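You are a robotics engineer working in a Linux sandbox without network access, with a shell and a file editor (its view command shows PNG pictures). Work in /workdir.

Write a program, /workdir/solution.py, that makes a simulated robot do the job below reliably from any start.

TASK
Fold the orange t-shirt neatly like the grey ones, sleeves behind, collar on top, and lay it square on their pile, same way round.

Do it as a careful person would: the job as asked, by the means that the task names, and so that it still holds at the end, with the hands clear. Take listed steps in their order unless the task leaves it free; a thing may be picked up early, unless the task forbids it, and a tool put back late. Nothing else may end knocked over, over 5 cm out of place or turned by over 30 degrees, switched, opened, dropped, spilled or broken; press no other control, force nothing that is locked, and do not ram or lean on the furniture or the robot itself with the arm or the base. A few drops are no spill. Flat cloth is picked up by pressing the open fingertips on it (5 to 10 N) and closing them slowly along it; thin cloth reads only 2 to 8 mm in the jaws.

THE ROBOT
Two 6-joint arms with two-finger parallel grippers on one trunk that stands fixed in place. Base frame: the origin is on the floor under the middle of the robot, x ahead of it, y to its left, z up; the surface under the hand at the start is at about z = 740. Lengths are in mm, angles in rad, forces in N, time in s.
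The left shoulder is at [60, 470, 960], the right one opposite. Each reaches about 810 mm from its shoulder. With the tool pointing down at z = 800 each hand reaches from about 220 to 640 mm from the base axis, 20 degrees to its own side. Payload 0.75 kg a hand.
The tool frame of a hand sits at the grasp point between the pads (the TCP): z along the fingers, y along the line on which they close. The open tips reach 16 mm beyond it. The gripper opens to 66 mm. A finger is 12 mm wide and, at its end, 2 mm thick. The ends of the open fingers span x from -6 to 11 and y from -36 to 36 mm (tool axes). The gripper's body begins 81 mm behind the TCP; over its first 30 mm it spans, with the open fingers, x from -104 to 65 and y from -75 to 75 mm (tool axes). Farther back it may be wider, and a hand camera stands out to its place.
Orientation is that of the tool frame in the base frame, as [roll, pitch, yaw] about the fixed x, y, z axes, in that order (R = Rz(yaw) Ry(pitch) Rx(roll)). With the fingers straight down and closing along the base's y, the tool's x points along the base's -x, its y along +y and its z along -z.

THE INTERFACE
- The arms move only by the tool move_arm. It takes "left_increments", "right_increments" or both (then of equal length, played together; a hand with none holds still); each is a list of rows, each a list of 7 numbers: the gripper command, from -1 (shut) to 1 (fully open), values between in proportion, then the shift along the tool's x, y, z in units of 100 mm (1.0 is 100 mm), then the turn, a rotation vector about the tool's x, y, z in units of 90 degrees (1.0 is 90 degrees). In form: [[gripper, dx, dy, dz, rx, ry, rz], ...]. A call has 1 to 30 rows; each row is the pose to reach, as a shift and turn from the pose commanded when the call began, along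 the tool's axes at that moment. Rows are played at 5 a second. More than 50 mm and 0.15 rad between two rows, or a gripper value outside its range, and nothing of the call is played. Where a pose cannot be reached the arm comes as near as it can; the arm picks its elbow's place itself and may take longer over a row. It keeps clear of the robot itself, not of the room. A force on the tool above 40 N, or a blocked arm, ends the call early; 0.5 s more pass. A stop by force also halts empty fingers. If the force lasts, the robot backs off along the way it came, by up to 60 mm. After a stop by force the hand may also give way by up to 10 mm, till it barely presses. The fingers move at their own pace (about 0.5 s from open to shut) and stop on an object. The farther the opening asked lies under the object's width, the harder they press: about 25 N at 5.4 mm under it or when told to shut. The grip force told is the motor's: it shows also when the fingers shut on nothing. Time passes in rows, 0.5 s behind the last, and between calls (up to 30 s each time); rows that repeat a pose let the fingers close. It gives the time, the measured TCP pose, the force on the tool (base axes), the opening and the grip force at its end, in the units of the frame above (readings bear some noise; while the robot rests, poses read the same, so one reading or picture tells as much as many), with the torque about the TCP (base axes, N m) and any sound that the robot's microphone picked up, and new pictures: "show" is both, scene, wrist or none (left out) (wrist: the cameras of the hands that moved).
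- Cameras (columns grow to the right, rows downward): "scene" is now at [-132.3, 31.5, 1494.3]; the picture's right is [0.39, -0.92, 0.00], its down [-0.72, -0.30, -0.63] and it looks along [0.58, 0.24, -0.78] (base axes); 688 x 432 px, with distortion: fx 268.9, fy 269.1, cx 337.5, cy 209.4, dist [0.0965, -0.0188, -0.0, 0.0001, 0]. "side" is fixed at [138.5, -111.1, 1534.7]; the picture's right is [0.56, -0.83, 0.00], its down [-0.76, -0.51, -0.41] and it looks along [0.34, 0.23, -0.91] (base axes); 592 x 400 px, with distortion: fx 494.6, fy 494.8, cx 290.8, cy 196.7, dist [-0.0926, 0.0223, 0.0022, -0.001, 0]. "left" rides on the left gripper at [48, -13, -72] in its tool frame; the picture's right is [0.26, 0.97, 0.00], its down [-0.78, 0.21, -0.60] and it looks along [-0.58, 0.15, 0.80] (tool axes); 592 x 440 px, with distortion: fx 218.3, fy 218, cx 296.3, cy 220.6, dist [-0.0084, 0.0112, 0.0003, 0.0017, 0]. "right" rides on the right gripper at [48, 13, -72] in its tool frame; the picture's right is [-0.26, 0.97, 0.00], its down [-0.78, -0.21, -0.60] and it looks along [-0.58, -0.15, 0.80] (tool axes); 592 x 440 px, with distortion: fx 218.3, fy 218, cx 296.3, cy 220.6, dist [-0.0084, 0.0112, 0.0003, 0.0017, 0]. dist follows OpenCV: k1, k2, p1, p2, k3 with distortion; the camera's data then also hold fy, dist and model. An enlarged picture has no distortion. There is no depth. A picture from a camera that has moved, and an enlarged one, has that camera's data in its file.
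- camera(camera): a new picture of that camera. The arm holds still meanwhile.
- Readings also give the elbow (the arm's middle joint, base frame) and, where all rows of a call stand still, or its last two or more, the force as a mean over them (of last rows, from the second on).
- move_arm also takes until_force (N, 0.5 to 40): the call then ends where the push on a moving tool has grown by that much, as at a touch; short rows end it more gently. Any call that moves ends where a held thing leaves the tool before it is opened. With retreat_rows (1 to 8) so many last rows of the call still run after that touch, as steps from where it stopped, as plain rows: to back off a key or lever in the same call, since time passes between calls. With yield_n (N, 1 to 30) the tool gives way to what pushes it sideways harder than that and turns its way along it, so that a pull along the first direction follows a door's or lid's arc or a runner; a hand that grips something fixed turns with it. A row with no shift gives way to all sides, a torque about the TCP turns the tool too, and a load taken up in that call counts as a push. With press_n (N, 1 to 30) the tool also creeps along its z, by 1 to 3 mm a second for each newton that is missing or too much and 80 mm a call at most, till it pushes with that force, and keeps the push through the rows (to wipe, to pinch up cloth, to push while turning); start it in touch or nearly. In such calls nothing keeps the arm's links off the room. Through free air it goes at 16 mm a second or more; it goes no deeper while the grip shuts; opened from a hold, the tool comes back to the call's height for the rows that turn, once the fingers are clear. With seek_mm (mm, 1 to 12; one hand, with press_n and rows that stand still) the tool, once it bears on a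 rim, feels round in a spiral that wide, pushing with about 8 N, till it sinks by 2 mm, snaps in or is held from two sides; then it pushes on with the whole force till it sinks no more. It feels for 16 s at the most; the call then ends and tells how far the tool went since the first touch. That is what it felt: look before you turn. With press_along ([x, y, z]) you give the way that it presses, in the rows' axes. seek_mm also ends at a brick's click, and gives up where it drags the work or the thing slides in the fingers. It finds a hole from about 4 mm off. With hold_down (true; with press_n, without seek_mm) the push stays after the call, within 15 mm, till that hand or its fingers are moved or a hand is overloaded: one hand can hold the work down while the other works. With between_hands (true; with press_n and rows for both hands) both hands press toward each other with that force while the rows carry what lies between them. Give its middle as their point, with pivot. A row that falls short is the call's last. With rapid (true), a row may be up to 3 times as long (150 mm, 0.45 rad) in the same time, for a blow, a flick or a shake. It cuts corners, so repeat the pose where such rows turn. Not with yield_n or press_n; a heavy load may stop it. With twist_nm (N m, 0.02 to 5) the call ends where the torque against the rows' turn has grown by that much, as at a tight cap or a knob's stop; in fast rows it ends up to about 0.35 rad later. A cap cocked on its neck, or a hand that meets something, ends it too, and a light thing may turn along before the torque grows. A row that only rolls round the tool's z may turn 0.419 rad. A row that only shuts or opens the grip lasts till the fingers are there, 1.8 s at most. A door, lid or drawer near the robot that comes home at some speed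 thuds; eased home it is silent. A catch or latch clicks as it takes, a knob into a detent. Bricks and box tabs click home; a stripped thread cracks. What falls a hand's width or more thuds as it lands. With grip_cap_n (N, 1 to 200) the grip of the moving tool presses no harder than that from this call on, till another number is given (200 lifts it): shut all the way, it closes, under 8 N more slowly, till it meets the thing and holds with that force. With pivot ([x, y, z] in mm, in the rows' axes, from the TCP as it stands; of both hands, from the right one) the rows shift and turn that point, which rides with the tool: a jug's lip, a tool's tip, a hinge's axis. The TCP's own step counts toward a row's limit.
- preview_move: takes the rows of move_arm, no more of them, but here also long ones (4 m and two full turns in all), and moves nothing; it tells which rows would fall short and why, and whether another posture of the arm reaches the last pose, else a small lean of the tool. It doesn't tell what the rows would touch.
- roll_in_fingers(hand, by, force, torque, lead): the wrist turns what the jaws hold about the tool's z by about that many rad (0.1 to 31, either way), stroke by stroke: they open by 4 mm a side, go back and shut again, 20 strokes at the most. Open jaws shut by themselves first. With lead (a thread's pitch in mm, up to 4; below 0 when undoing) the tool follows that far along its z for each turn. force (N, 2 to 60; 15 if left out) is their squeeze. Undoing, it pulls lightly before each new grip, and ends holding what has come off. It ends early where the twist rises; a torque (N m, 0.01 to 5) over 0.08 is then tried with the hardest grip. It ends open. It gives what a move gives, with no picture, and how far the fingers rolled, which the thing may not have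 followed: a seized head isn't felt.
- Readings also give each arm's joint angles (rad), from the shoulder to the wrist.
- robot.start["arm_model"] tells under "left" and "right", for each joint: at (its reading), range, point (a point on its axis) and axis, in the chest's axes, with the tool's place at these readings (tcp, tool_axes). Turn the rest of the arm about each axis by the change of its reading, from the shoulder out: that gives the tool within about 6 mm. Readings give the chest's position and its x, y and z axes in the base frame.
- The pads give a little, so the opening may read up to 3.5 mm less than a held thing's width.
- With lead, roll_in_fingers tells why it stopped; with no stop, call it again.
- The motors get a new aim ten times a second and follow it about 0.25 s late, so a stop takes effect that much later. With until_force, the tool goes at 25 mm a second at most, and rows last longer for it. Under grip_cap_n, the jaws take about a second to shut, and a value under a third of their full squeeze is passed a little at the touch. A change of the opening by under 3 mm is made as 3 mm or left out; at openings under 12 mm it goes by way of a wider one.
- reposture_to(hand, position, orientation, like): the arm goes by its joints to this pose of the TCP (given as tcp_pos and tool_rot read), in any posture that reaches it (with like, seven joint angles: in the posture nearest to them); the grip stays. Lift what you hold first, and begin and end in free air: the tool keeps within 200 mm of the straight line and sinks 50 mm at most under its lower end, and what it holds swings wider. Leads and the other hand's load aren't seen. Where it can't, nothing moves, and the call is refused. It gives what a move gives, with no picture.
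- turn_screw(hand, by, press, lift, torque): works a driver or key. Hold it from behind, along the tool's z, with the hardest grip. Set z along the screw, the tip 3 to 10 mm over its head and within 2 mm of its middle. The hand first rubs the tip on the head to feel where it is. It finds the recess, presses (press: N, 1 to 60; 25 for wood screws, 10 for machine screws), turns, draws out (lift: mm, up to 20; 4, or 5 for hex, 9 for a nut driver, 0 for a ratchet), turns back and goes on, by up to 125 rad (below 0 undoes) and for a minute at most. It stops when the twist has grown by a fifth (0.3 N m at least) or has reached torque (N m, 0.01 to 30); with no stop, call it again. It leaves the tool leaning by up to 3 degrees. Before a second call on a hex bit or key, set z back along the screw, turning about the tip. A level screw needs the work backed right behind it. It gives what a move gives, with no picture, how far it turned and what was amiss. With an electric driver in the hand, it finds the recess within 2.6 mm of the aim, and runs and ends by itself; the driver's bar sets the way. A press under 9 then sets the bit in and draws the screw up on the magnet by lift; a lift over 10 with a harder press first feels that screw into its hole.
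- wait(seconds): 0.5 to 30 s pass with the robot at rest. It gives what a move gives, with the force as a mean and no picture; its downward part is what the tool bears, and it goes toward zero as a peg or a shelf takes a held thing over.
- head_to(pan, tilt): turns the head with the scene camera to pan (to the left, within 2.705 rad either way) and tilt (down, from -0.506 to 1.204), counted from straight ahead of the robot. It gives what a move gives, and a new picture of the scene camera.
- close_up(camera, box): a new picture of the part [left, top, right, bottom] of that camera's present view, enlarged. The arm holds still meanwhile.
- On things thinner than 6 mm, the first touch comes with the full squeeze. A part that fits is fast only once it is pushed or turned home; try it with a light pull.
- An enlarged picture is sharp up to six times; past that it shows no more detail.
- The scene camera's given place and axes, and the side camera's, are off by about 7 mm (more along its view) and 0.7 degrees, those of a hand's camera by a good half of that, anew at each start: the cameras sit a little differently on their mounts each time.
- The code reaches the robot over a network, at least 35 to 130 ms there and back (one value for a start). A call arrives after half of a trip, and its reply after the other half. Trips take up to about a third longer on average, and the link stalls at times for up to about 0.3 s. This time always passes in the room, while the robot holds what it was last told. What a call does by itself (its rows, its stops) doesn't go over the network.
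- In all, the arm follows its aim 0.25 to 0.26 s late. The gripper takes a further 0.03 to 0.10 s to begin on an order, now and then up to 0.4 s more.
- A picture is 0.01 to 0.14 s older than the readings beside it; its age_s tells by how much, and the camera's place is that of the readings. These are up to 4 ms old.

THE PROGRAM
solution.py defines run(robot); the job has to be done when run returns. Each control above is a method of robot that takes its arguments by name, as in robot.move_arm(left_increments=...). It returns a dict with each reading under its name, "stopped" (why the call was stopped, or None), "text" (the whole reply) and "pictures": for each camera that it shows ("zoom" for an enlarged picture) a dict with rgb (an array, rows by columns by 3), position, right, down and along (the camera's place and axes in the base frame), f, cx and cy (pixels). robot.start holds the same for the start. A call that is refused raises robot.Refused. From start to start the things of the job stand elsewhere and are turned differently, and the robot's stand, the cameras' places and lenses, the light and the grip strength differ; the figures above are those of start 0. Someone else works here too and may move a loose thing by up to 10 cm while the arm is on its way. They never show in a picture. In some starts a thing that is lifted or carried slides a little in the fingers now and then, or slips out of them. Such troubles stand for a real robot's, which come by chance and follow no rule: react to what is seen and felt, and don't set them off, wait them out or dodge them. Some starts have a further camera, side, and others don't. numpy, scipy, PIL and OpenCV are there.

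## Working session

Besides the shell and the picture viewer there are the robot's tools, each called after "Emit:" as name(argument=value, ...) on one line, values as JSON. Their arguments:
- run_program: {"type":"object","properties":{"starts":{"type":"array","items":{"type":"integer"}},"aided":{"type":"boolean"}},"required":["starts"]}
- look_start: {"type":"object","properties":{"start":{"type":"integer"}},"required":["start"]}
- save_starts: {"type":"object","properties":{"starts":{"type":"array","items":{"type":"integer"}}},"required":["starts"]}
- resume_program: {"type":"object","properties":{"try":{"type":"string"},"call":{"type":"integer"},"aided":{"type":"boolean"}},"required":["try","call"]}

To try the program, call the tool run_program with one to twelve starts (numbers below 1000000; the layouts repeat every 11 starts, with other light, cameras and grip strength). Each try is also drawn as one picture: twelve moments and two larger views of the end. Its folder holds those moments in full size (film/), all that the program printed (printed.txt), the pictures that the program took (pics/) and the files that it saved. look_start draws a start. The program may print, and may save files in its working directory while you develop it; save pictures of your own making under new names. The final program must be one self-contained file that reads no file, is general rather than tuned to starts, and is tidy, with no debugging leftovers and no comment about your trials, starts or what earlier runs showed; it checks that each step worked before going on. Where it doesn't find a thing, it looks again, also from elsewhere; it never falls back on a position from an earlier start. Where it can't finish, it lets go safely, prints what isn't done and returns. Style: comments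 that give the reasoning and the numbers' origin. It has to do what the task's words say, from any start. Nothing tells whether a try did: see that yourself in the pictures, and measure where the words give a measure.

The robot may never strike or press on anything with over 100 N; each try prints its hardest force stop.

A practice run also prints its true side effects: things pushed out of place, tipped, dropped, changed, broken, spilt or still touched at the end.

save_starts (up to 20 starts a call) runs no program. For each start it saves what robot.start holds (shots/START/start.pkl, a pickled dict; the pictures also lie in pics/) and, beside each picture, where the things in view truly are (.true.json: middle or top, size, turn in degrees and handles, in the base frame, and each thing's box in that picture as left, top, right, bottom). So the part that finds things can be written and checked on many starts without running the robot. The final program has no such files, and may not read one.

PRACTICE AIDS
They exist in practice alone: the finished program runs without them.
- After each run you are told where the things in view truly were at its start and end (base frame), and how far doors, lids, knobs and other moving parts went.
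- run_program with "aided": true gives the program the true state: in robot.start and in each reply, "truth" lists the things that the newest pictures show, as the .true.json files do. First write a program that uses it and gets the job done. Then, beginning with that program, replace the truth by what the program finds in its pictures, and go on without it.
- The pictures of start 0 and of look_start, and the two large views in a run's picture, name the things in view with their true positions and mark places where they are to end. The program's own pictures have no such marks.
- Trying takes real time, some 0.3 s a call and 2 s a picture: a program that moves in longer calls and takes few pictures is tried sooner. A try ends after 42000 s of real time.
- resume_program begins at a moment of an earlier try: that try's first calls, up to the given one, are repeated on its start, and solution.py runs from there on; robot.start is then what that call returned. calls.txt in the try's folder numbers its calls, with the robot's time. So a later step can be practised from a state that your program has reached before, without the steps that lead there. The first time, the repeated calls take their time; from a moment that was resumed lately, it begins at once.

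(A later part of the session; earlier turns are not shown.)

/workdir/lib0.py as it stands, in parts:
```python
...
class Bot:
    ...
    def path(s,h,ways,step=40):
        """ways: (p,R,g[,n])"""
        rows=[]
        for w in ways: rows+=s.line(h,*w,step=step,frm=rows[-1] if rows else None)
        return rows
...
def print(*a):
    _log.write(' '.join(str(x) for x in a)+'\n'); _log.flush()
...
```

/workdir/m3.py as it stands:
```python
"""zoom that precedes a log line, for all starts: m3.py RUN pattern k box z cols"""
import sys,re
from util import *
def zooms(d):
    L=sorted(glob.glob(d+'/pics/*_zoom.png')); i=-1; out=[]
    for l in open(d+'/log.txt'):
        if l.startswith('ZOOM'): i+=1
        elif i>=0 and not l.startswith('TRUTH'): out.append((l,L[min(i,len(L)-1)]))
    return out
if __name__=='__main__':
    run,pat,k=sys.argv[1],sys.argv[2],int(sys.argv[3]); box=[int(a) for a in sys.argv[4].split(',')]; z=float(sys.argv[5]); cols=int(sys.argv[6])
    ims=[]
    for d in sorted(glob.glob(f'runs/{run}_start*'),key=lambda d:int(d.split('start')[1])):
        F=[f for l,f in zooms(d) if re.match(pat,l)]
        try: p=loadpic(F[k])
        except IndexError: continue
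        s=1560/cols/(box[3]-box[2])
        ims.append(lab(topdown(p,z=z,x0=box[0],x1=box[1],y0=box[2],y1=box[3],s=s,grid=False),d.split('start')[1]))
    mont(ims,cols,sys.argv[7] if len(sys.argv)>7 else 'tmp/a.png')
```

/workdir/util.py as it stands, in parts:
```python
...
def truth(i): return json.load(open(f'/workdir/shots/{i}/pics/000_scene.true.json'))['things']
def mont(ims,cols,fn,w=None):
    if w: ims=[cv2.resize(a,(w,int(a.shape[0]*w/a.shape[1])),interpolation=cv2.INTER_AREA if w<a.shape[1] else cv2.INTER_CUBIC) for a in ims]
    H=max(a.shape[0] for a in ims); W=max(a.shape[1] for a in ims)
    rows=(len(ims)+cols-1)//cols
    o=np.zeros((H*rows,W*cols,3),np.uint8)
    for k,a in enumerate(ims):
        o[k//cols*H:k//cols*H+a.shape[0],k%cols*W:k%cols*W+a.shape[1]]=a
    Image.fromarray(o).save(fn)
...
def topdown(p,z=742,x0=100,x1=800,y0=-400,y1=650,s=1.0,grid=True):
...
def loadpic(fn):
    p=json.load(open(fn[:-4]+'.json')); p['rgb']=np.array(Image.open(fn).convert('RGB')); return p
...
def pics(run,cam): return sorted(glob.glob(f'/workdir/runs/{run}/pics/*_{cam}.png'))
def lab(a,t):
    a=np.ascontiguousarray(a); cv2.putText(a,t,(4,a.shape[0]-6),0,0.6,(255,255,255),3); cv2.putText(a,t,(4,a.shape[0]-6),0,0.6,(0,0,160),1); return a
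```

View /workdir/runs/011_start112/film.png

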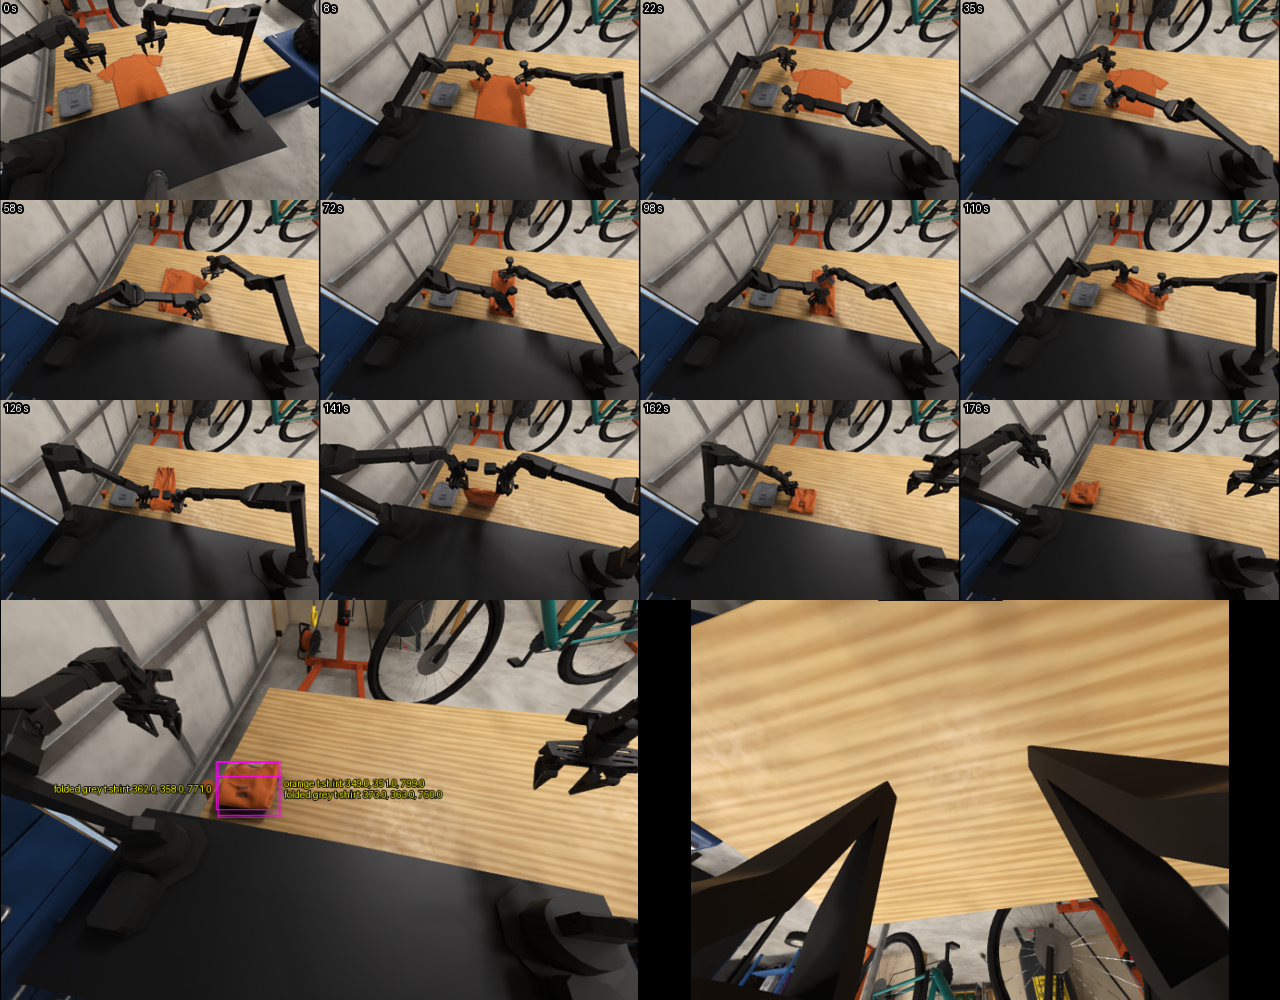

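```bash
cd /workdir; cat runs/011_start112/log.txt | cut -c1-260 | tail -n +151; cat m5.py; cat fake4.py; grep -n "def half" -A60 v2.py
```

```text
TRUTH folded grey {'centre': [362.0, 358.0, 771.0], 'yaw': -88.0}
TRUTH folded grey {'centre': [373.0, 363.0, 750.0], 'yaw': -90.0}
strip F(503,98,4.7) 451x177 pile F(357,364,2.7)
fold goal F(248,77,4.7)
above    t=125.7 l p=[300.6 145.8 779.9] e=[ 3.3 -1.8  5.7] tilt=24 F=[ 0.3 -0.3  1.5] w=60.0 ff=0.2
above    t=125.7 r p=[309.9  14.  777.3] e=[ 1.6 -1.5  3. ] tilt=23 F=[-2.2 -4.1  1.8] w=58.6 ff=0.0
ZOOM
TRUTH orange t-sh {'centre': [487.0, 89.0, 747.0], 'corners': [[290.0, 169.0, 750.0], [307.0, -17.0, 749.0], [721.0, 47.0, 746.0], [707.0, 184.0, 749.0]], 'top_z': 774.0, 'neck': [289.0, 81.0, 742.0]}
TRUTH folded grey {'centre': [362.0, 358.0, 771.0], 'yaw': -88.0}
TRUTH folded grey {'centre': [373.0, 363.0, 750.0], 'yaw': -90.0}
   changed 0
   offset left [ 3. -1.  0.] 0.994 11141
   offset right [  0. -10.   0.] 0.991 11899
level    t=127.0 l p=[300.7 145.2 772.2] e=[ 2.3 -2.5  5.4] tilt=24 F=[0.9 0.4 2.8] w=60.0 ff=0.0
level    t=127.0 r p=[308.6   7.8 769.4] e=[1.3 1.4 1. ] tilt=23 F=[1.6 2.7 1.4] w=58.6 ff=0.0
press    t=128.6 l p=[299.9 146.2 746.3] e=[ 1.5 -1.5  3.1] tilt=24 F=[-1.   1.9  2.4] w=60.0 ff=0.1
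press    t=128.6 r p=[309.6   7.9 750. ] e=[2.3 1.4 5.2] tilt=24 F=[-0.7 -1.3  2.1] w=58.6 ff=0.1
trim     t=130.3 l p=[299.6 144.5 746.1] e=[ 1.2 -3.2  6.8] tilt=24 F=[-5.5  9.7 14.1] w=57.7 ff=1.4
trim     t=130.3 r p=[309.6   7.8 748.1] e=[2.3 1.4 7.5] tilt=24 F=[-2.5 -4.6  8.5] w=58.9 ff=0.9
trim     t=131.5 l p=[299.5 145.7 745.8] e=[ 1.1 -2.   2.6] tilt=24 F=[-0.7 -0.6  4.8] w=57.4 ff=0.0
trim     t=132.7 l p=[299.5 144.8 746. ] e=[ 1.1 -2.9  5.1] tilt=24 F=[-2.7  3.5  6.2] w=57.4 ff=0.2
trim     t=133.9 r p=[309.6   7.9 748.1] e=[2.3 1.5 5.4] tilt=24 F=[-1.5 -3.8  8.6] w=58.9 ff=1.1
   offset left [ 3. -4.  0.] 0.997 8983
   miss left [ 0.9 -1.2  0. ]
   offset right [ 0. -7.  0.] 0.992 10483
   miss right [-1.3  0.6  0. ]
pinch    t=137.6 l p=[328.4 147.4 771.7] e=[-1.9 -2.9 -3.2] tilt=23 F=[ 3.6 -4.2 -3.7] w=3.8 ff=25.7
pinch    t=137.6 r p=[336.3   7.9 765.1] e=[ -2.8  -1.2 -11.5] tilt=22 F=[ 2.4  4.9 -3.2] w=3.8 ff=32.9
   grasp 54.24419643642804 back 2.0858709647148754 height 270 [array([53.2, 67.5]), array([ 55.3, -67. ])]
lift     t=141.0 l p=[ 246.8  144.9 1004. ] e=[-0.5  2.4 -8. ] tilt=21 F=[ 0.5 -1.2 -4. ] w=3.8 ff=24.8
lift     t=141.0 r p=[255.3   1.7 996.3] e=[ -0.3   0.3 -13.6] tilt=21 F=[ 0.6  1.9 -3.3] w=3.8 ff=32.9
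lay      t=144.8 l p=[425.3 154.6 770.7] e=[-1.  -2.7  1.7] tilt=33 F=[-6.6  2.7  1.8] w=3.8 ff=24.7
lay      t=144.8 r p=[432.8  16.4 769.5] e=[0.1 0.3 0.5] tilt=33 F=[-10.9  -7.5   1.8] w=3.8 ff=33.0
ZOOM
TRUTH orange t-sh {'centre': [362.0, 87.0, 754.0], 'corners': [[268.0, 172.0, 755.0], [276.0, -6.0, 749.0], [477.0, 14.0, 754.0], [473.0, 183.0, 743.0]], 'top_z': 783.0, 'neck': [419.0, 89.0, 777.0]}
TRUTH folded grey {'centre': [362.0, 358.0, 771.0], 'yaw': -88.0}
TRUTH folded grey {'centre': [373.0, 363.0, 750.0], 'yaw': -90.0}
laid
release  t=147.9 l p=[473.3 186.8 905.3] e=[ -3.1  -0.9 -13.5] tilt=34 F=[ 0.5  0.9 -3.5] w=25.8 ff=0.0
release  t=147.9 r p=[481.8 -14.2 899.4] e=[ -0.3  -2.  -18.7] tilt=37 F=[ 1.5  1.7 -3.5] w=25.8 ff=0.0
park     t=151.2 l p=[331.2 536.3 996.5] e=[ 1.2 -3.7 -3.5] tilt=1 F=[5.5 0.9 1. ] w=65.8 ff=0.2
park     t=151.2 r p=[ 333.  -439.6  996.7] e=[ 3.   0.4 -3.3] tilt=1 F=[ 5.6  1.2 -0.2] w=65.8 ff=0.1
aside [ 5.2 12.2  0. ]
ZOOM
TRUTH orange t-sh {'centre': [362.0, 88.0, 754.0], 'corners': [[265.0, 170.0, 765.0], [276.0, -7.0, 748.0], [479.0, 14.0, 753.0], [473.0, 183.0, 743.0]], 'top_z': 784.0, 'neck': [459.0, 92.0, 758.0]}
TRUTH folded grey {'centre': [362.0, 358.0, 771.0], 'yaw': -88.0}
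TRUTH folded grey {'centre': [373.0, 363.0, 750.0], 'yaw': -90.0}
packet F(373,95,1.6) 224x186 pile F(357,362,2.7) [   2.9 -267.3]
above    t=154.9 l p=[375.  170.7 796.9] e=[ 4.6 -2.3  6. ] tilt=25 F=[1.3 0.6 2.3] w=65.8 ff=0.1
ZOOM
TRUTH orange t-sh {'centre': [362.0, 88.0, 754.0], 'corners': [[265.0, 170.0, 765.0], [276.0, -7.0, 748.0], [479.0, 14.0, 753.0], [473.0, 183.0, 743.0]], 'top_z': 784.0, 'neck': [459.0, 92.0, 758.0]}
TRUTH folded grey {'centre': [362.0, 358.0, 771.0], 'yaw': -88.0}
TRUTH folded grey {'centre': [373.0, 363.0, 750.0], 'yaw': -90.0}
   changed 0
   offset left [0. 0. 0.] 1.0 11220
level    t=156.2 l p=[372.3 172.3 789.3] e=[ 4.7 -2.1  6. ] tilt=26 F=[ 1.5 -1.3  3.1] w=65.8 ff=0.1
press    t=157.8 l p=[371.2 171.3 758.2] e=[ 3.6 -3.1  5.4] tilt=26 F=[ 1.4 -0.2  2.3] w=65.8 ff=0.0
trim     t=159.0 l p=[370.6 171.6 754. ] e=[ 3.1 -2.8  5.4] tilt=25 F=[-0.8  2.   5.8] w=65.8 ff=0.0
   offset left [0. 0. 0.] 1.0 8153
   miss left [-0.3  1.4  0. ]
pinch    t=162.1 l p=[369.1 142.5 771.6] e=[ 0.6  1.  -6.1] tilt=25 F=[ 4.  -2.4 -4.8] w=7.2 ff=4.1
   pinched at 0.2400061848242594 46.44706196502333
X1       t=165.3 l p=[362.7 284.5 905.3] e=[ 1.8 -3.  -2.7] tilt=15 F=[ 5.3 -2.8 -1.4] w=7.2 ff=4.3
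ZOOM
TRUTH orange t-sh {'centre': [353.0, 263.0, 826.0], 'corners': [[271.0, 219.0, 752.0], [444.0, 197.0, 768.0], [432.0, 311.0, 910.0], [284.0, 339.0, 881.0]], 'top_z': 922.0, 'neck': [439.0, 274.0, 835.0]}
TRUTH folded grey {'centre': [362.0, 358.0, 771.0], 'yaw': -88.0}
TRUTH folded grey {'centre': [373.0, 363.0, 750.0], 'yaw': -90.0}
hang
X2       t=169.1 l p=[357.8 403.1 805.3] e=[ 2.5 -5.4  4.1] tilt=36 F=[1.6 0.2 3.5] w=7.5 ff=4.0
ZOOM
TRUTH orange t-sh {'centre': [352.0, 328.0, 799.0], 'corners': [[268.0, 415.0, 789.0], [269.0, 236.0, 788.0], [442.0, 235.0, 816.0], [430.0, 427.0, 799.0]], 'top_z': 825.0, 'neck': [437.0, 344.0, 790.0]}
TRUTH folded grey {'centre': [362.0, 358.0, 771.0], 'yaw': -88.0}
TRUTH folded grey {'centre': [373.0, 363.0, 750.0], 'yaw': -90.0}
rest 25.23833645009198 u [-98.2 106.8]
X3       t=170.7 l p=[352.5 428.7 801.1] e=[-1.5 -7.  -0. ] tilt=36 F=[-4.1 -2.6  1.1] w=7.5 ff=4.0
ZOOM
TRUTH orange t-sh {'centre': [349.0, 352.0, 799.0], 'corners': [[254.0, 430.0, 791.0], [272.0, 256.0, 798.0], [451.0, 274.0, 784.0], [425.0, 453.0, 794.0]], 'top_z': 827.0, 'neck': [433.0, 373.0, 788.0]}
TRUTH folded grey {'centre': [362.0, 358.0, 771.0], 'yaw': -88.0}
TRUTH folded grey {'centre': [373.0, 363.0, 750.0], 'yaw': -90.0}
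rest 3.5900414687501865 u [-99.2 115.5]
release  t=174.3 l p=[348.6 495.8 941.4] e=[-2.4 -5.  -8.1] tilt=37 F=[-0.5  0.1 -3.2] w=31.6 ff=0.1
park     t=176.0 l p=[328.3 537.6 991.8] e=[-1.7 -2.4 -8.2] tilt=2 F=[ 0.   0.4 -3.2] w=66.1 ff=0.0
aside [ 5.2 12.2  0. ]
ZOOM
TRUTH orange t-sh {'centre': [349.0, 351.0, 799.0], 'corners': [[254.0, 430.0, 792.0], [271.0, 255.0, 793.0], [445.0, 266.0, 822.0], [423.0, 448.0, 784.0]], 'top_z': 825.0, 'neck': [435.0, 370.0, 786.0]}
TRUTH folded grey {'centre': [362.0, 358.0, 771.0], 'yaw': -88.0}
TRUTH folded grey {'centre': [373.0, 363.0, 750.0], 'yaw': -90.0}
placed F(363,357,2.4) 213x191 [ 5.9 -5.3] -0.23656978445064336
ZOOM
TRUTH orange t-sh {'centre': [349.0, 351.0, 799.0], 'corners': [[254.0, 430.0, 792.0], [271.0, 255.0, 793.0], [445.0, 266.0, 822.0], [423.0, 448.0, 784.0]], 'top_z': 825.0, 'neck': [435.0, 370.0, 786.0]}
TRUTH folded grey {'centre': [362.0, 358.0, 771.0], 'yaw': -88.0}
TRUTH folded grey {'centre': [373.0, 363.0, 750.0], 'yaw': -90.0}
end
"""m5.py RUN starts pat:k,.. centre_pat:k half z cols out : zooms centred on the frame in a log line"""
import sys,re
from util import *
from m3 import zooms
run=sys.argv[1]; half=int(sys.argv[5]); z=float(sys.argv[6]); cols=int(sys.argv[7]); ims=[]
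s=1800/cols/(2*half)
starts=sys.argv[2].split(',') if sys.argv[2]!='all' else sorted([d.split('start')[1] for d in glob.glob(f'runs/{run}_start*')],key=int)
for r in starts:
    Zs=zooms(f'runs/{run}_start{r}')
    cp,ck=sys.argv[4].split(':')
    try:
        l=[l for l,f in Zs if re.match(cp,l)][int(ck)]
        if len(sys.argv)>9: l=l[l.index(sys.argv[9]):]
        x,y=map(float,re.search(r'F\((-?\d+),(-?\d+)',l).groups())
    except (IndexError,ValueError): continue
    for q in sys.argv[3].split(','):
        pat,k=q.split(':'); F=[f for l,f in Zs if re.match(pat,l)]
        try: a=topdown(loadpic(F[int(k)]),z=z,x0=x-half,x1=x+half,y0=y-half,y1=y+half,s=s,grid=False)
        except IndexError: a=np.zeros((int(2*half*s),int(2*half*s),3),np.uint8)
        ims.append(lab(a,r+' '+pat))
mont(ims,cols,sys.argv[8])
"""dry run of the motion code: ideal arms, canned vision"""
import sys,os,importlib,numpy as np
os.chdir('/workdir/tmp'); sys.path.insert(0,'/workdir')
from fake import Fake
from util import truth,loadpic,pics
M=importlib.import_module(sys.argv[1])
zoom=loadpic(pics('008_start10','zoom')[0])
Fake.close_up=lambda s,**k: dict(s.st,pictures={'zoom':zoom},truth=[])
for i in map(int,sys.argv[2].split(',')):
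    T=truth(i); pile=M.Frame(T[1]['centre'],T[1]['yaw']+90); y=min(130,pile.origin[1]-284); F=M.Frame; B=M.Box
    boxes=iter([B(F((503,-45),1),448,186),B(F((490,y),-3),448,186),B(F((pile.origin[0],y),2),230,190)]+[B(F(pile(3,0),2),230,190)]*5)
    M.fit_box=lambda *a:next(boxes); M.fit_pile=lambda p:pile
    M.Eyes.offset=lambda s,h,p,z,g,r:g; M.Eyes.has_moved=lambda *a:False; M.Job.corner=lambda s,n,o:n
    hem=np.mean(T[0]['own_corners'][:2],0)
    n=[0]
    def fp(C,f,side=0,with_scale=False):
        n[0]+=1
        return (F(hem,3) if n[0]<=2 else f),1,1
    M.fit_pattern=fp
    out=[]; M.note=lambda *a:out.append(' '.join(map(str,a)))
    r=Fake(i); M.run(r); print(i,round(r.st['t']),[o for o in out if 'STEEP' in o or 'CUT' in o or 'grasp' in o])
    if len(sys.argv)>3: print('\n'.join(o[:100] for o in out))
283:def half(b,W,L,width,V):
284-    dp=28; D,M=ends(b,W,width,dp,46,8)
285-    if D is None: return False
286-    W2=Frame(240,W.o[1],W.th)
287-    b.paths('drag',step=18,**{h:[(W2(*M[h],16)+D[h],None,None)] for h in M})
288-    N=16; ways={h:[] for h in M}; u1=433+V['uB']-dp
289-    for h in M:
290-        R0=b.cmd[h][1]; R1=lean(h,W2(u1+20,M[h][1],V['zH'])+D[h],ori(W.th-SGN[h]*90))
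291-        for k in range(1,N+1):
292-            a=np.pi*k/N
293-            p=W2(dp+(u1-dp)*(1-np.cos(a))/2,M[h][1]+SGN[h]*V['spread']*min(1,k/4),16+(V['zH']-16)*k/N+V['HH']*(u1-dp)/2*np.sin(a))+D[h]
294-            ways[h].append((p,lean(h,p,mix(R0,R1,k/(N-4))),None))
295-    b.paths('arc',step=40,kw=dict(show='wrist'),**ways)
296-    release(b,{h:W.u*20 for h in M})
297-    return True
298-def flip(b,W,L,width,V):
299-    dp=V['dF']; D,M=ends(b,W,width,dp,dp+22,16)
300-    if D is None: return False
301-    y=70; W2=Frame(0,y,0); n=L-dp
302-    def at(h,x,z,f):
303-        return np.array([x,(1-f)*W(*M[h])[1]+f*(y+M[h][1])+SGN[h]*V['spread'],ZT+z])+D[h]
304-    x0=W(dp,0)[0]; xa=335
305-    way=[(x0-15,50,0.),(x0-60,130,0.2),(xa+20,n+10,0.6),(xa-10,n+45,0.9),(xa+10,n+30,1),(xa+70,n-25,1),(xa+140,n*0.45,1),(xa+195,45,1),(xa+225,V['zF'],1)]
306-    ways={h:[] for h in M}
307-    for h,s in SGN.items():
308-        for x,z,f in way:
309-            p=at(h,x,z,f)
310-            ways[h].append((p,lean(h,p+[15,0,0],ori(-s*90,22)),None))
311-    b.paths('hang',step=30,**{h:v[:4] for h,v in ways.items()}); b.zoom()
312-    b.paths('lay',step=30,**{h:v[4:] for h,v in ways.items()})
313-    release(b,{h:unit(0)*V['swF'] for h in M},w=30)
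314-    return True
315-def shove(b,P,P2,turn,V,base=0):
316-    h='left'; yaw=radial(h,P)-turn/2
317-    R=lean(h,[P2,P],ori(yaw),yaw,lim=585) if abs(turn)<60 else ori(yaw)
318-    land(b,{h:(P,R,66)},force=V['fT'],thick=20,r=0,base=base)
319-    p,R=b.cmd[h]; mv=(P2-P)*[1,1,0]; n=max(2,int(abs(turn)/V['rate'])+1,int(np.linalg.norm(mv)/14)+1)
320-    b.paths('shove',left=[(p+mv*k/n,Rot.from_euler('z',turn*k/n,degrees=True)*R,None) for k in range(1,n+1)])
321-    rise(b,[h])
322-def onto(b,W,L,width,Pf,V):
323-    """W, Pf: frames at the middle of the packet's and the pile's fold end"""
324-    h='left'; k=V['kind']; dp=V['dC']; w=dp+24
325-    m,a={'X':((L/2,width/2-dp),90),'Y':((dp,0),180),'D':((dp*0.75,width/2-dp*0.75),138)}[k]
326-    P=W(*m); out=unit(W.th+a); yaw=W.th+a-90
327-    R=lean(h,[P,P+out*w/2],ori(yaw,6,W.th+a+180),yaw+180 if np.cos(np.radians(radial(h,P)-yaw))<0 else yaw,lim=582)
328-    D=pinch(b,{h:(P,out,R,w)},16)
329-    if D is None: return False
330-    D=D[h]; out=unit(Pf.th+a); Q=Pf(m[0]+(229-L)/2,m[1])+D+out*V['ov']; P=P+D
331-    R1=ori(Pf.th+a-90,V['tE'],Pf.th+a+180)
332-    b.paths('lift',left=[(P+Z(30),None,None,2),(P+Z(42+V['hC']+10)+out*V['fw'],lean(h,P+Z(70),R1),None,3)]); b.sync(h,0.5); b.zoom()
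333-    b.paths('drag',step=20,left=[(P*0.5+Q*0.5+Z(42+V['hC']),R1,None)]); b.zoom()
334-    b.paths('drag',step=20,left=[(Q-out*25+Z(42+min(25,V['hC'])),R1,None),(Q+Z(42+12),R1,None,2)]); b.zoom(); b.snap(h)
335-    release(b,{h:out*V['swC']},w=30)
336-    return True
337-DEF=dict(E=93,dA=30,dB=27,H=0.8,zA=16,zB=20,swA=8,swB=15,tA=30,over=6,uB=-10,zH=26,HH=0.75,spread=0,dF=26,zF=16,swF=15,fT=6,rate=8,dC=28,hC=25,fw=15,ov=4,tE=0,swC=12)
338-VARS={284.1:dict(kind='D'),291.2:dict(kind='X',tE=25),292.5:dict(kind='Y'),276.4:dict(kind='D',hC=50,spread=4,dF=20,fT=4),
339-      293.1:dict(kind='X',hC=55,spread=4,tE=40,dF=32),282.5:dict(kind='Y',hC=55,spread=4,fT=9),
340-      258.0:dict(kind='D',dC=36,tA=10,swA=14),311.3:dict(kind='X',tE=25,dC=36,tA=10),345.6:dict(kind='Y',dC=22,tE=15,tA=45),273.0:dict(kind='D',tE=20,tA=45,swA=0),
341-      277.0:dict(kind='X',dC=22,hC=35,spread=8),268.9:dict(kind='D',dC=22,spread=8)}
342-def run(robot):
343-    b=Bot(robot)
```

```bash
cd /workdir; cat shots/112/pics/000_scene.true.json | head -c 2500; echo; ls runs/011_start112 runs/011_start112/pics runs/011_start112/film; cat util.py; for s in 110 111 112 113 114 115 116 117 118 119 120 121; do echo == $s; grep -E "^packet|^placed" runs/011_start$s/log.txt; grep -B3 -E "^packet|^placed" runs/011_start$s/log.txt | grep orange | cut -c18-260; done
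```

```text
{"time_s": 0.0, "things": [{"name": "orange t-shirt", "centre": [445.0, -40.0, 742.0], "corners": [[205.0, 114.0, 742.0], [223.0, -219.0, 742.0], [574.0, -285.0, 743.0], [546.0, 219.0, 743.0]], "top_z": 748.0, "own_corners": [[223.0, -219.0, 742.0], [205.0, 114.0, 742.0], [546.0, 219.0, 743.0], [574.0, -285.0, 743.0]], "lies_open": 1.0, "neck": [648.0, -28.0, 742.0], "box": [207, 114, 364, 235]}, {"name": "folded grey t-shirt", "centre": [362.0, 358.0, 771.0], "size": [189.0, 229.0, 21.0], "yaw": -88.0, "tilt": 0, "foot_top_z": [761.0, 782.0], "box": [123, 178, 197, 255]}, {"name": "folded grey t-shirt", "centre": [373.0, 363.0, 750.0], "size": [189.0, 229.0, 21.0], "yaw": -90.0, "tilt": 0, "foot_top_z": [738.0, 762.0], "box": [132, 183, 197, 256]}]}
runs/011_start112:
calls.txt
film
film.png
log.txt
pics
printed.txt
solution.py

runs/011_start112/film:
00_0s.png
01_8s.png
02_22s.png
03_35s.png
04_58s.png
05_72s.png
06_98s.png
07_110s.png
08_126s.png
09_141s.png
10_162s.png
11_176s.png

runs/011_start112/pics:
000_left.json
000_left.png
000_right.json
000_right.png
000_scene.json
000_scene.png
000_side.json
000_side.png
001_scene.json
001_scene.png
003_zoom.json
003_zoom.png
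006_zoom.json
006_zoom.png
007_left.json
007_left.png
008_right.json
008_right.png
011_left.json
011_left.png
012_right.json
012_right.png
017_zoom.json
017_zoom.png
020_zoom.json
020_zoom.png
021_left.json
021_left.png
022_right.json
022_right.png
026_left.json
026_left.png
027_right.json
027_right.png
031_right.json
031_right.png
039_zoom.json
039_zoom.png
042_zoom.json
042_zoom.png
043_left.json
043_left.png
044_right.json
044_right.png
050_left.json
050_left.png
051_right.json
051_right.png
059_zoom.json
059_zoom.png
062_zoom.json
062_zoom.png
082_zoom.json
082_zoom.png
085_zoom.json
085_zoom.png
086_left.json
086_left.png
087_right.json
087_right.png
095_left.json
095_left.png
096_right.json
096_right.png
101_zoom.json
101_zoom.png
105_zoom.json
105_zoom.png
107_zoom.json
107_zoom.png
108_left.json
108_left.png
112_left.json
112_left.png
116_zoom.json
116_zoom.png
117_side.json
117_side.png
119_zoom.json
119_zoom.png
122_zoom.json
122_zoom.png
125_zoom.json
125_zoom.png
126_zoom.json
126_zoom.png
127_side.json
127_side.png
import pickle, json, numpy as np, cv2
from PIL import Image
def load(i): return pickle.load(open(f'/workdir/shots/{i}/start.pkl','rb'))
def truth(i): return json.load(open(f'/workdir/shots/{i}/pics/000_scene.true.json'))['things']
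def mont(ims,cols,fn,w=None):
    if w: ims=[cv2.resize(a,(w,int(a.shape[0]*w/a.shape[1])),interpolation=cv2.INTER_AREA if w<a.shape[1] else cv2.INTER_CUBIC) for a in ims]
    H=max(a.shape[0] for a in ims); W=max(a.shape[1] for a in ims)
    rows=(len(ims)+cols-1)//cols
    o=np.zeros((H*rows,W*cols,3),np.uint8)
    for k,a in enumerate(ims):
        o[k//cols*H:k//cols*H+a.shape[0],k%cols*W:k%cols*W+a.shape[1]]=a
    Image.fromarray(o).save(fn)
def project(p,P):
    P=np.asarray(P,float); d=P-np.asarray(p['position'])
    z=d@np.asarray(p['along']); x=d@np.asarray(p['right'])/z; y=d@np.asarray(p['down'])/z
    if p.get('dist') is not None:
        k1,k2,p1,p2,k3=p['dist']; r2=x*x+y*y; k=1+k1*r2+k2*r2*r2+k3*r2**3
        x,y=x*k+2*p1*x*y+p2*(r2+2*x*x), y*k+p1*(r2+2*y*y)+2*p2*x*y
    return np.stack([p['f']*x+p['cx'],p.get('fy',p['f'])*y+p['cy']],-1),z
def topdown(p,z=742,x0=100,x1=800,y0=-400,y1=650,s=1.0,grid=True):
    xs=np.arange(x1,x0,-1/s); ys=np.arange(y1,y0,-1/s)
    X,Y=np.meshgrid(xs,ys,indexing='ij')
    uv,d=project(p,np.stack([X,Y,np.full_like(X,z)],-1))
    uv[d<=0]=-10
    o=cv2.remap(p['rgb'],uv[...,0].astype(np.float32),uv[...,1].astype(np.float32),cv2.INTER_CUBIC)
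    if grid:
        for x in range(int(np.ceil(x0/100))*100,int(x1),100):
            r=int((x1-x)*s); o[min(r,o.shape[0]-1),::4]=(0,255,255); cv2.putText(o,str(x),(2,r-2),0,0.4,(0,0,255),1)
        for y in range(int(np.ceil(y0/100))*100,int(y1),100):
            c=int((y1-y)*s); o[::4,min(c,o.shape[1]-1)]=(0,255,255); cv2.putText(o,str(y),(c+2,12),0,0.4,(0,0,255),1)
    return o
def loadpic(fn):
    p=json.load(open(fn[:-4]+'.json')); p['rgb']=np.array(Image.open(fn).convert('RGB')); return p
import glob
def pics(run,cam): return sorted(glob.glob(f'/workdir/runs/{run}/pics/*_{cam}.png'))
def lab(a,t):
    a=np.ascontiguousarray(a); cv2.putText(a,t,(4,a.shape[0]-6),0,0.6,(255,255,255),3); cv2.putText(a,t,(4,a.shape[0]-6),0,0.6,(0,0,160),1); return a
== 110
packet F(376,103,6.7) 225x181 pile F(363,409,2.6) [  -1.  -306.4]
placed F(364,429,-2.6) 218x221 [ 1.8 20.8] -5.176542811799322
 {'centre': [366.0, 105.0, 754.0], 'corners': [[264.0, 187.0, 755.0], [276.0, 21.0, 747.0], [474.0, 38.0, 743.0], [469.0, 191.0, 747.0]], 'top_z': 783.0, 'neck': [473.0, 118.0, 755.0]}
 {'centre': [358.0, 428.0, 795.0], 'corners': [[288.0, 526.0, 786.0], [252.0, 365.0, 798.0], [447.0, 326.0, 791.0], [456.0, 522.0, 780.0]], 'top_z': 822.0, 'neck': [465.0, 438.0, 799.0]}
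== 111
== 112
packet F(373,95,1.6) 224x186 pile F(357,362,2.7) [   2.9 -267.3]
placed F(363,357,2.4) 213x191 [ 5.9 -5.3] -0.23656978445064336
 {'centre': [362.0, 88.0, 754.0], 'corners': [[265.0, 170.0, 765.0], [276.0, -7.0, 748.0], [479.0, 14.0, 753.0], [473.0, 183.0, 743.0]], 'top_z': 784.0, 'neck': [459.0, 92.0, 758.0]}
 {'centre': [349.0, 351.0, 799.0], 'corners': [[254.0, 430.0, 792.0], [271.0, 255.0, 793.0], [445.0, 266.0, 822.0], [423.0, 448.0, 784.0]], 'top_z': 825.0, 'neck': [435.0, 370.0, 786.0]}
== 113
packet F(342,120,1.9) 233x192 pile F(326,425,0.2) [  15.5 -304.9]
placed F(329,432,-0.2) 230x202 [3.5 7.1] -0.3736364962754114
 {'centre': [327.0, 113.0, 755.0], 'corners': [[224.0, 196.0, 755.0], [253.0, 20.0, 755.0], [465.0, 38.0, 747.0], [453.0, 214.0, 742.0]], 'top_z': 788.0, 'neck': [411.0, 120.0, 755.0]}
 {'centre': [311.0, 421.0, 798.0], 'corners': [[214.0, 503.0, 799.0], [241.0, 329.0, 798.0], [447.0, 362.0, 794.0], [374.0, 524.0, 800.0]], 'top_z': 828.0, 'neck': [392.0, 439.0, 802.0]}
== 114
packet F(380,82,5.7) 224x187 pile F(368,417,2.4) [  -1.9 -335. ]
placed F(362,448,-26.4) 261x211 [-4.7 31.4] -28.809086640746628
 {'centre': [368.0, 90.0, 755.0], 'corners': [[264.0, 164.0, 760.0], [285.0, 0.0, 751.0], [467.0, 0.0, 761.0], [465.0, 197.0, 742.0]], 'top_z': 780.0, 'neck': [469.0, 94.0, 761.0]}
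 {'centre': [363.0, 467.0, 795.0], 'corners': [[259.0, 558.0, 791.0], [290.0, 377.0, 809.0], [465.0, 345.0, 768.0], [448.0, 572.0, 796.0]], 'top_z': 823.0, 'neck': [450.0, 498.0, 785.0]}
== 115
== 116
== 117
== 118
== 119
packet F(386,138,-0.0) 226x175 pile F(354,456,3.5) [  12.3 -318.6]
placed F(355,457,0.2) 218x181 [0.7 1.7] -3.33430572592641
 {'centre': [371.0, 145.0, 754.0], 'corners': [[281.0, 65.0, 766.0], [492.0, 82.0, 745.0], [500.0, 223.0, 745.0], [280.0, 229.0, 755.0]], 'top_z': 782.0, 'neck': [463.0, 149.0, 765.0]}
 {'centre': [339.0, 452.0, 798.0], 'corners': [[249.0, 375.0, 796.0], [462.0, 382.0, 788.0], [441.0, 511.0, 783.0], [255.0, 540.0, 790.0]], 'top_z': 831.0, 'neck': [426.0, 455.0, 802.0]}
== 120
packet F(342,-5,-2.4) 223x181 pile F(330,361,1.4) [   2.7 -366.3]
placed F(326,382,-40.1) 269x176 [-3.9 21.3] -41.486588254879216
 {'centre': [327.0, 10.0, 755.0], 'corners': [[238.0, 94.0, 755.0], [237.0, -78.0, 754.0], [432.0, -105.0, 742.0], [443.0, 101.0, 742.0]], 'top_z': 783.0, 'neck': [420.0, 12.0, 755.0]}
 {'centre': [312.0, 394.0, 797.0], 'corners': [[220.0, 311.0, 787.0], [407.0, 264.0, 778.0], [397.0, 482.0, 810.0], [228.0, 486.0, 785.0]], 'top_z': 822.0, 'neck': [406.0, 400.0, 803.0]}
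== 121
packet F(378,112,9.6) 226x191 pile F(363,417,1.7) [   6.3 -304.9]
placed F(374,424,-24.8) 253x203 [11.7  6.8] -26.572242583077102
 {'centre': [369.0, 107.0, 754.0], 'corners': [[260.0, 179.0, 754.0], [301.0, 8.0, 760.0], [505.0, 42.0, 746.0], [477.0, 197.0, 742.0]], 'top_z': 783.0, 'neck': [452.0, 122.0, 759.0]}
 {'centre': [355.0, 419.0, 798.0], 'corners': [[284.0, 507.0, 779.0], [281.0, 322.0, 794.0], [476.0, 330.0, 786.0], [409.0, 529.0, 778.0]], 'top_z': 828.0, 'neck': [437.0, 437.0, 810.0]}
```

```bash
cd /workdir; cat > tmp/a.py <<'E'
import sys; sys.path.insert(0,'/workdir')
from util import *
ims=[]
for s in (110,112,113,114,119,120,121):
    P=pics(f'011_start{s}','side')
    if len(P)<2: print(s,'no side'); continue
    p=loadpic(P[-1]); T=truth(s)[1]['centre']
    ims.append(lab(topdown(p,z=795,x0=T[0]-170,x1=T[0]+170,y0=T[1]-170,y1=T[1]+170,s=1.3,grid=False),str(s)+' side'))
mont(ims,4,'tmp/o.png')
E
python3 tmp/a.py; python3 m5.py 011 110,112,113,114,119,120,121 packet:0 packet:0 170 760 4 tmp/o2.png; python3 m5.py 011 110,112,113,114,119,120,121 placed:0 placed:0 170 795 4 tmp/o3.png
```

```text
(no output)
```

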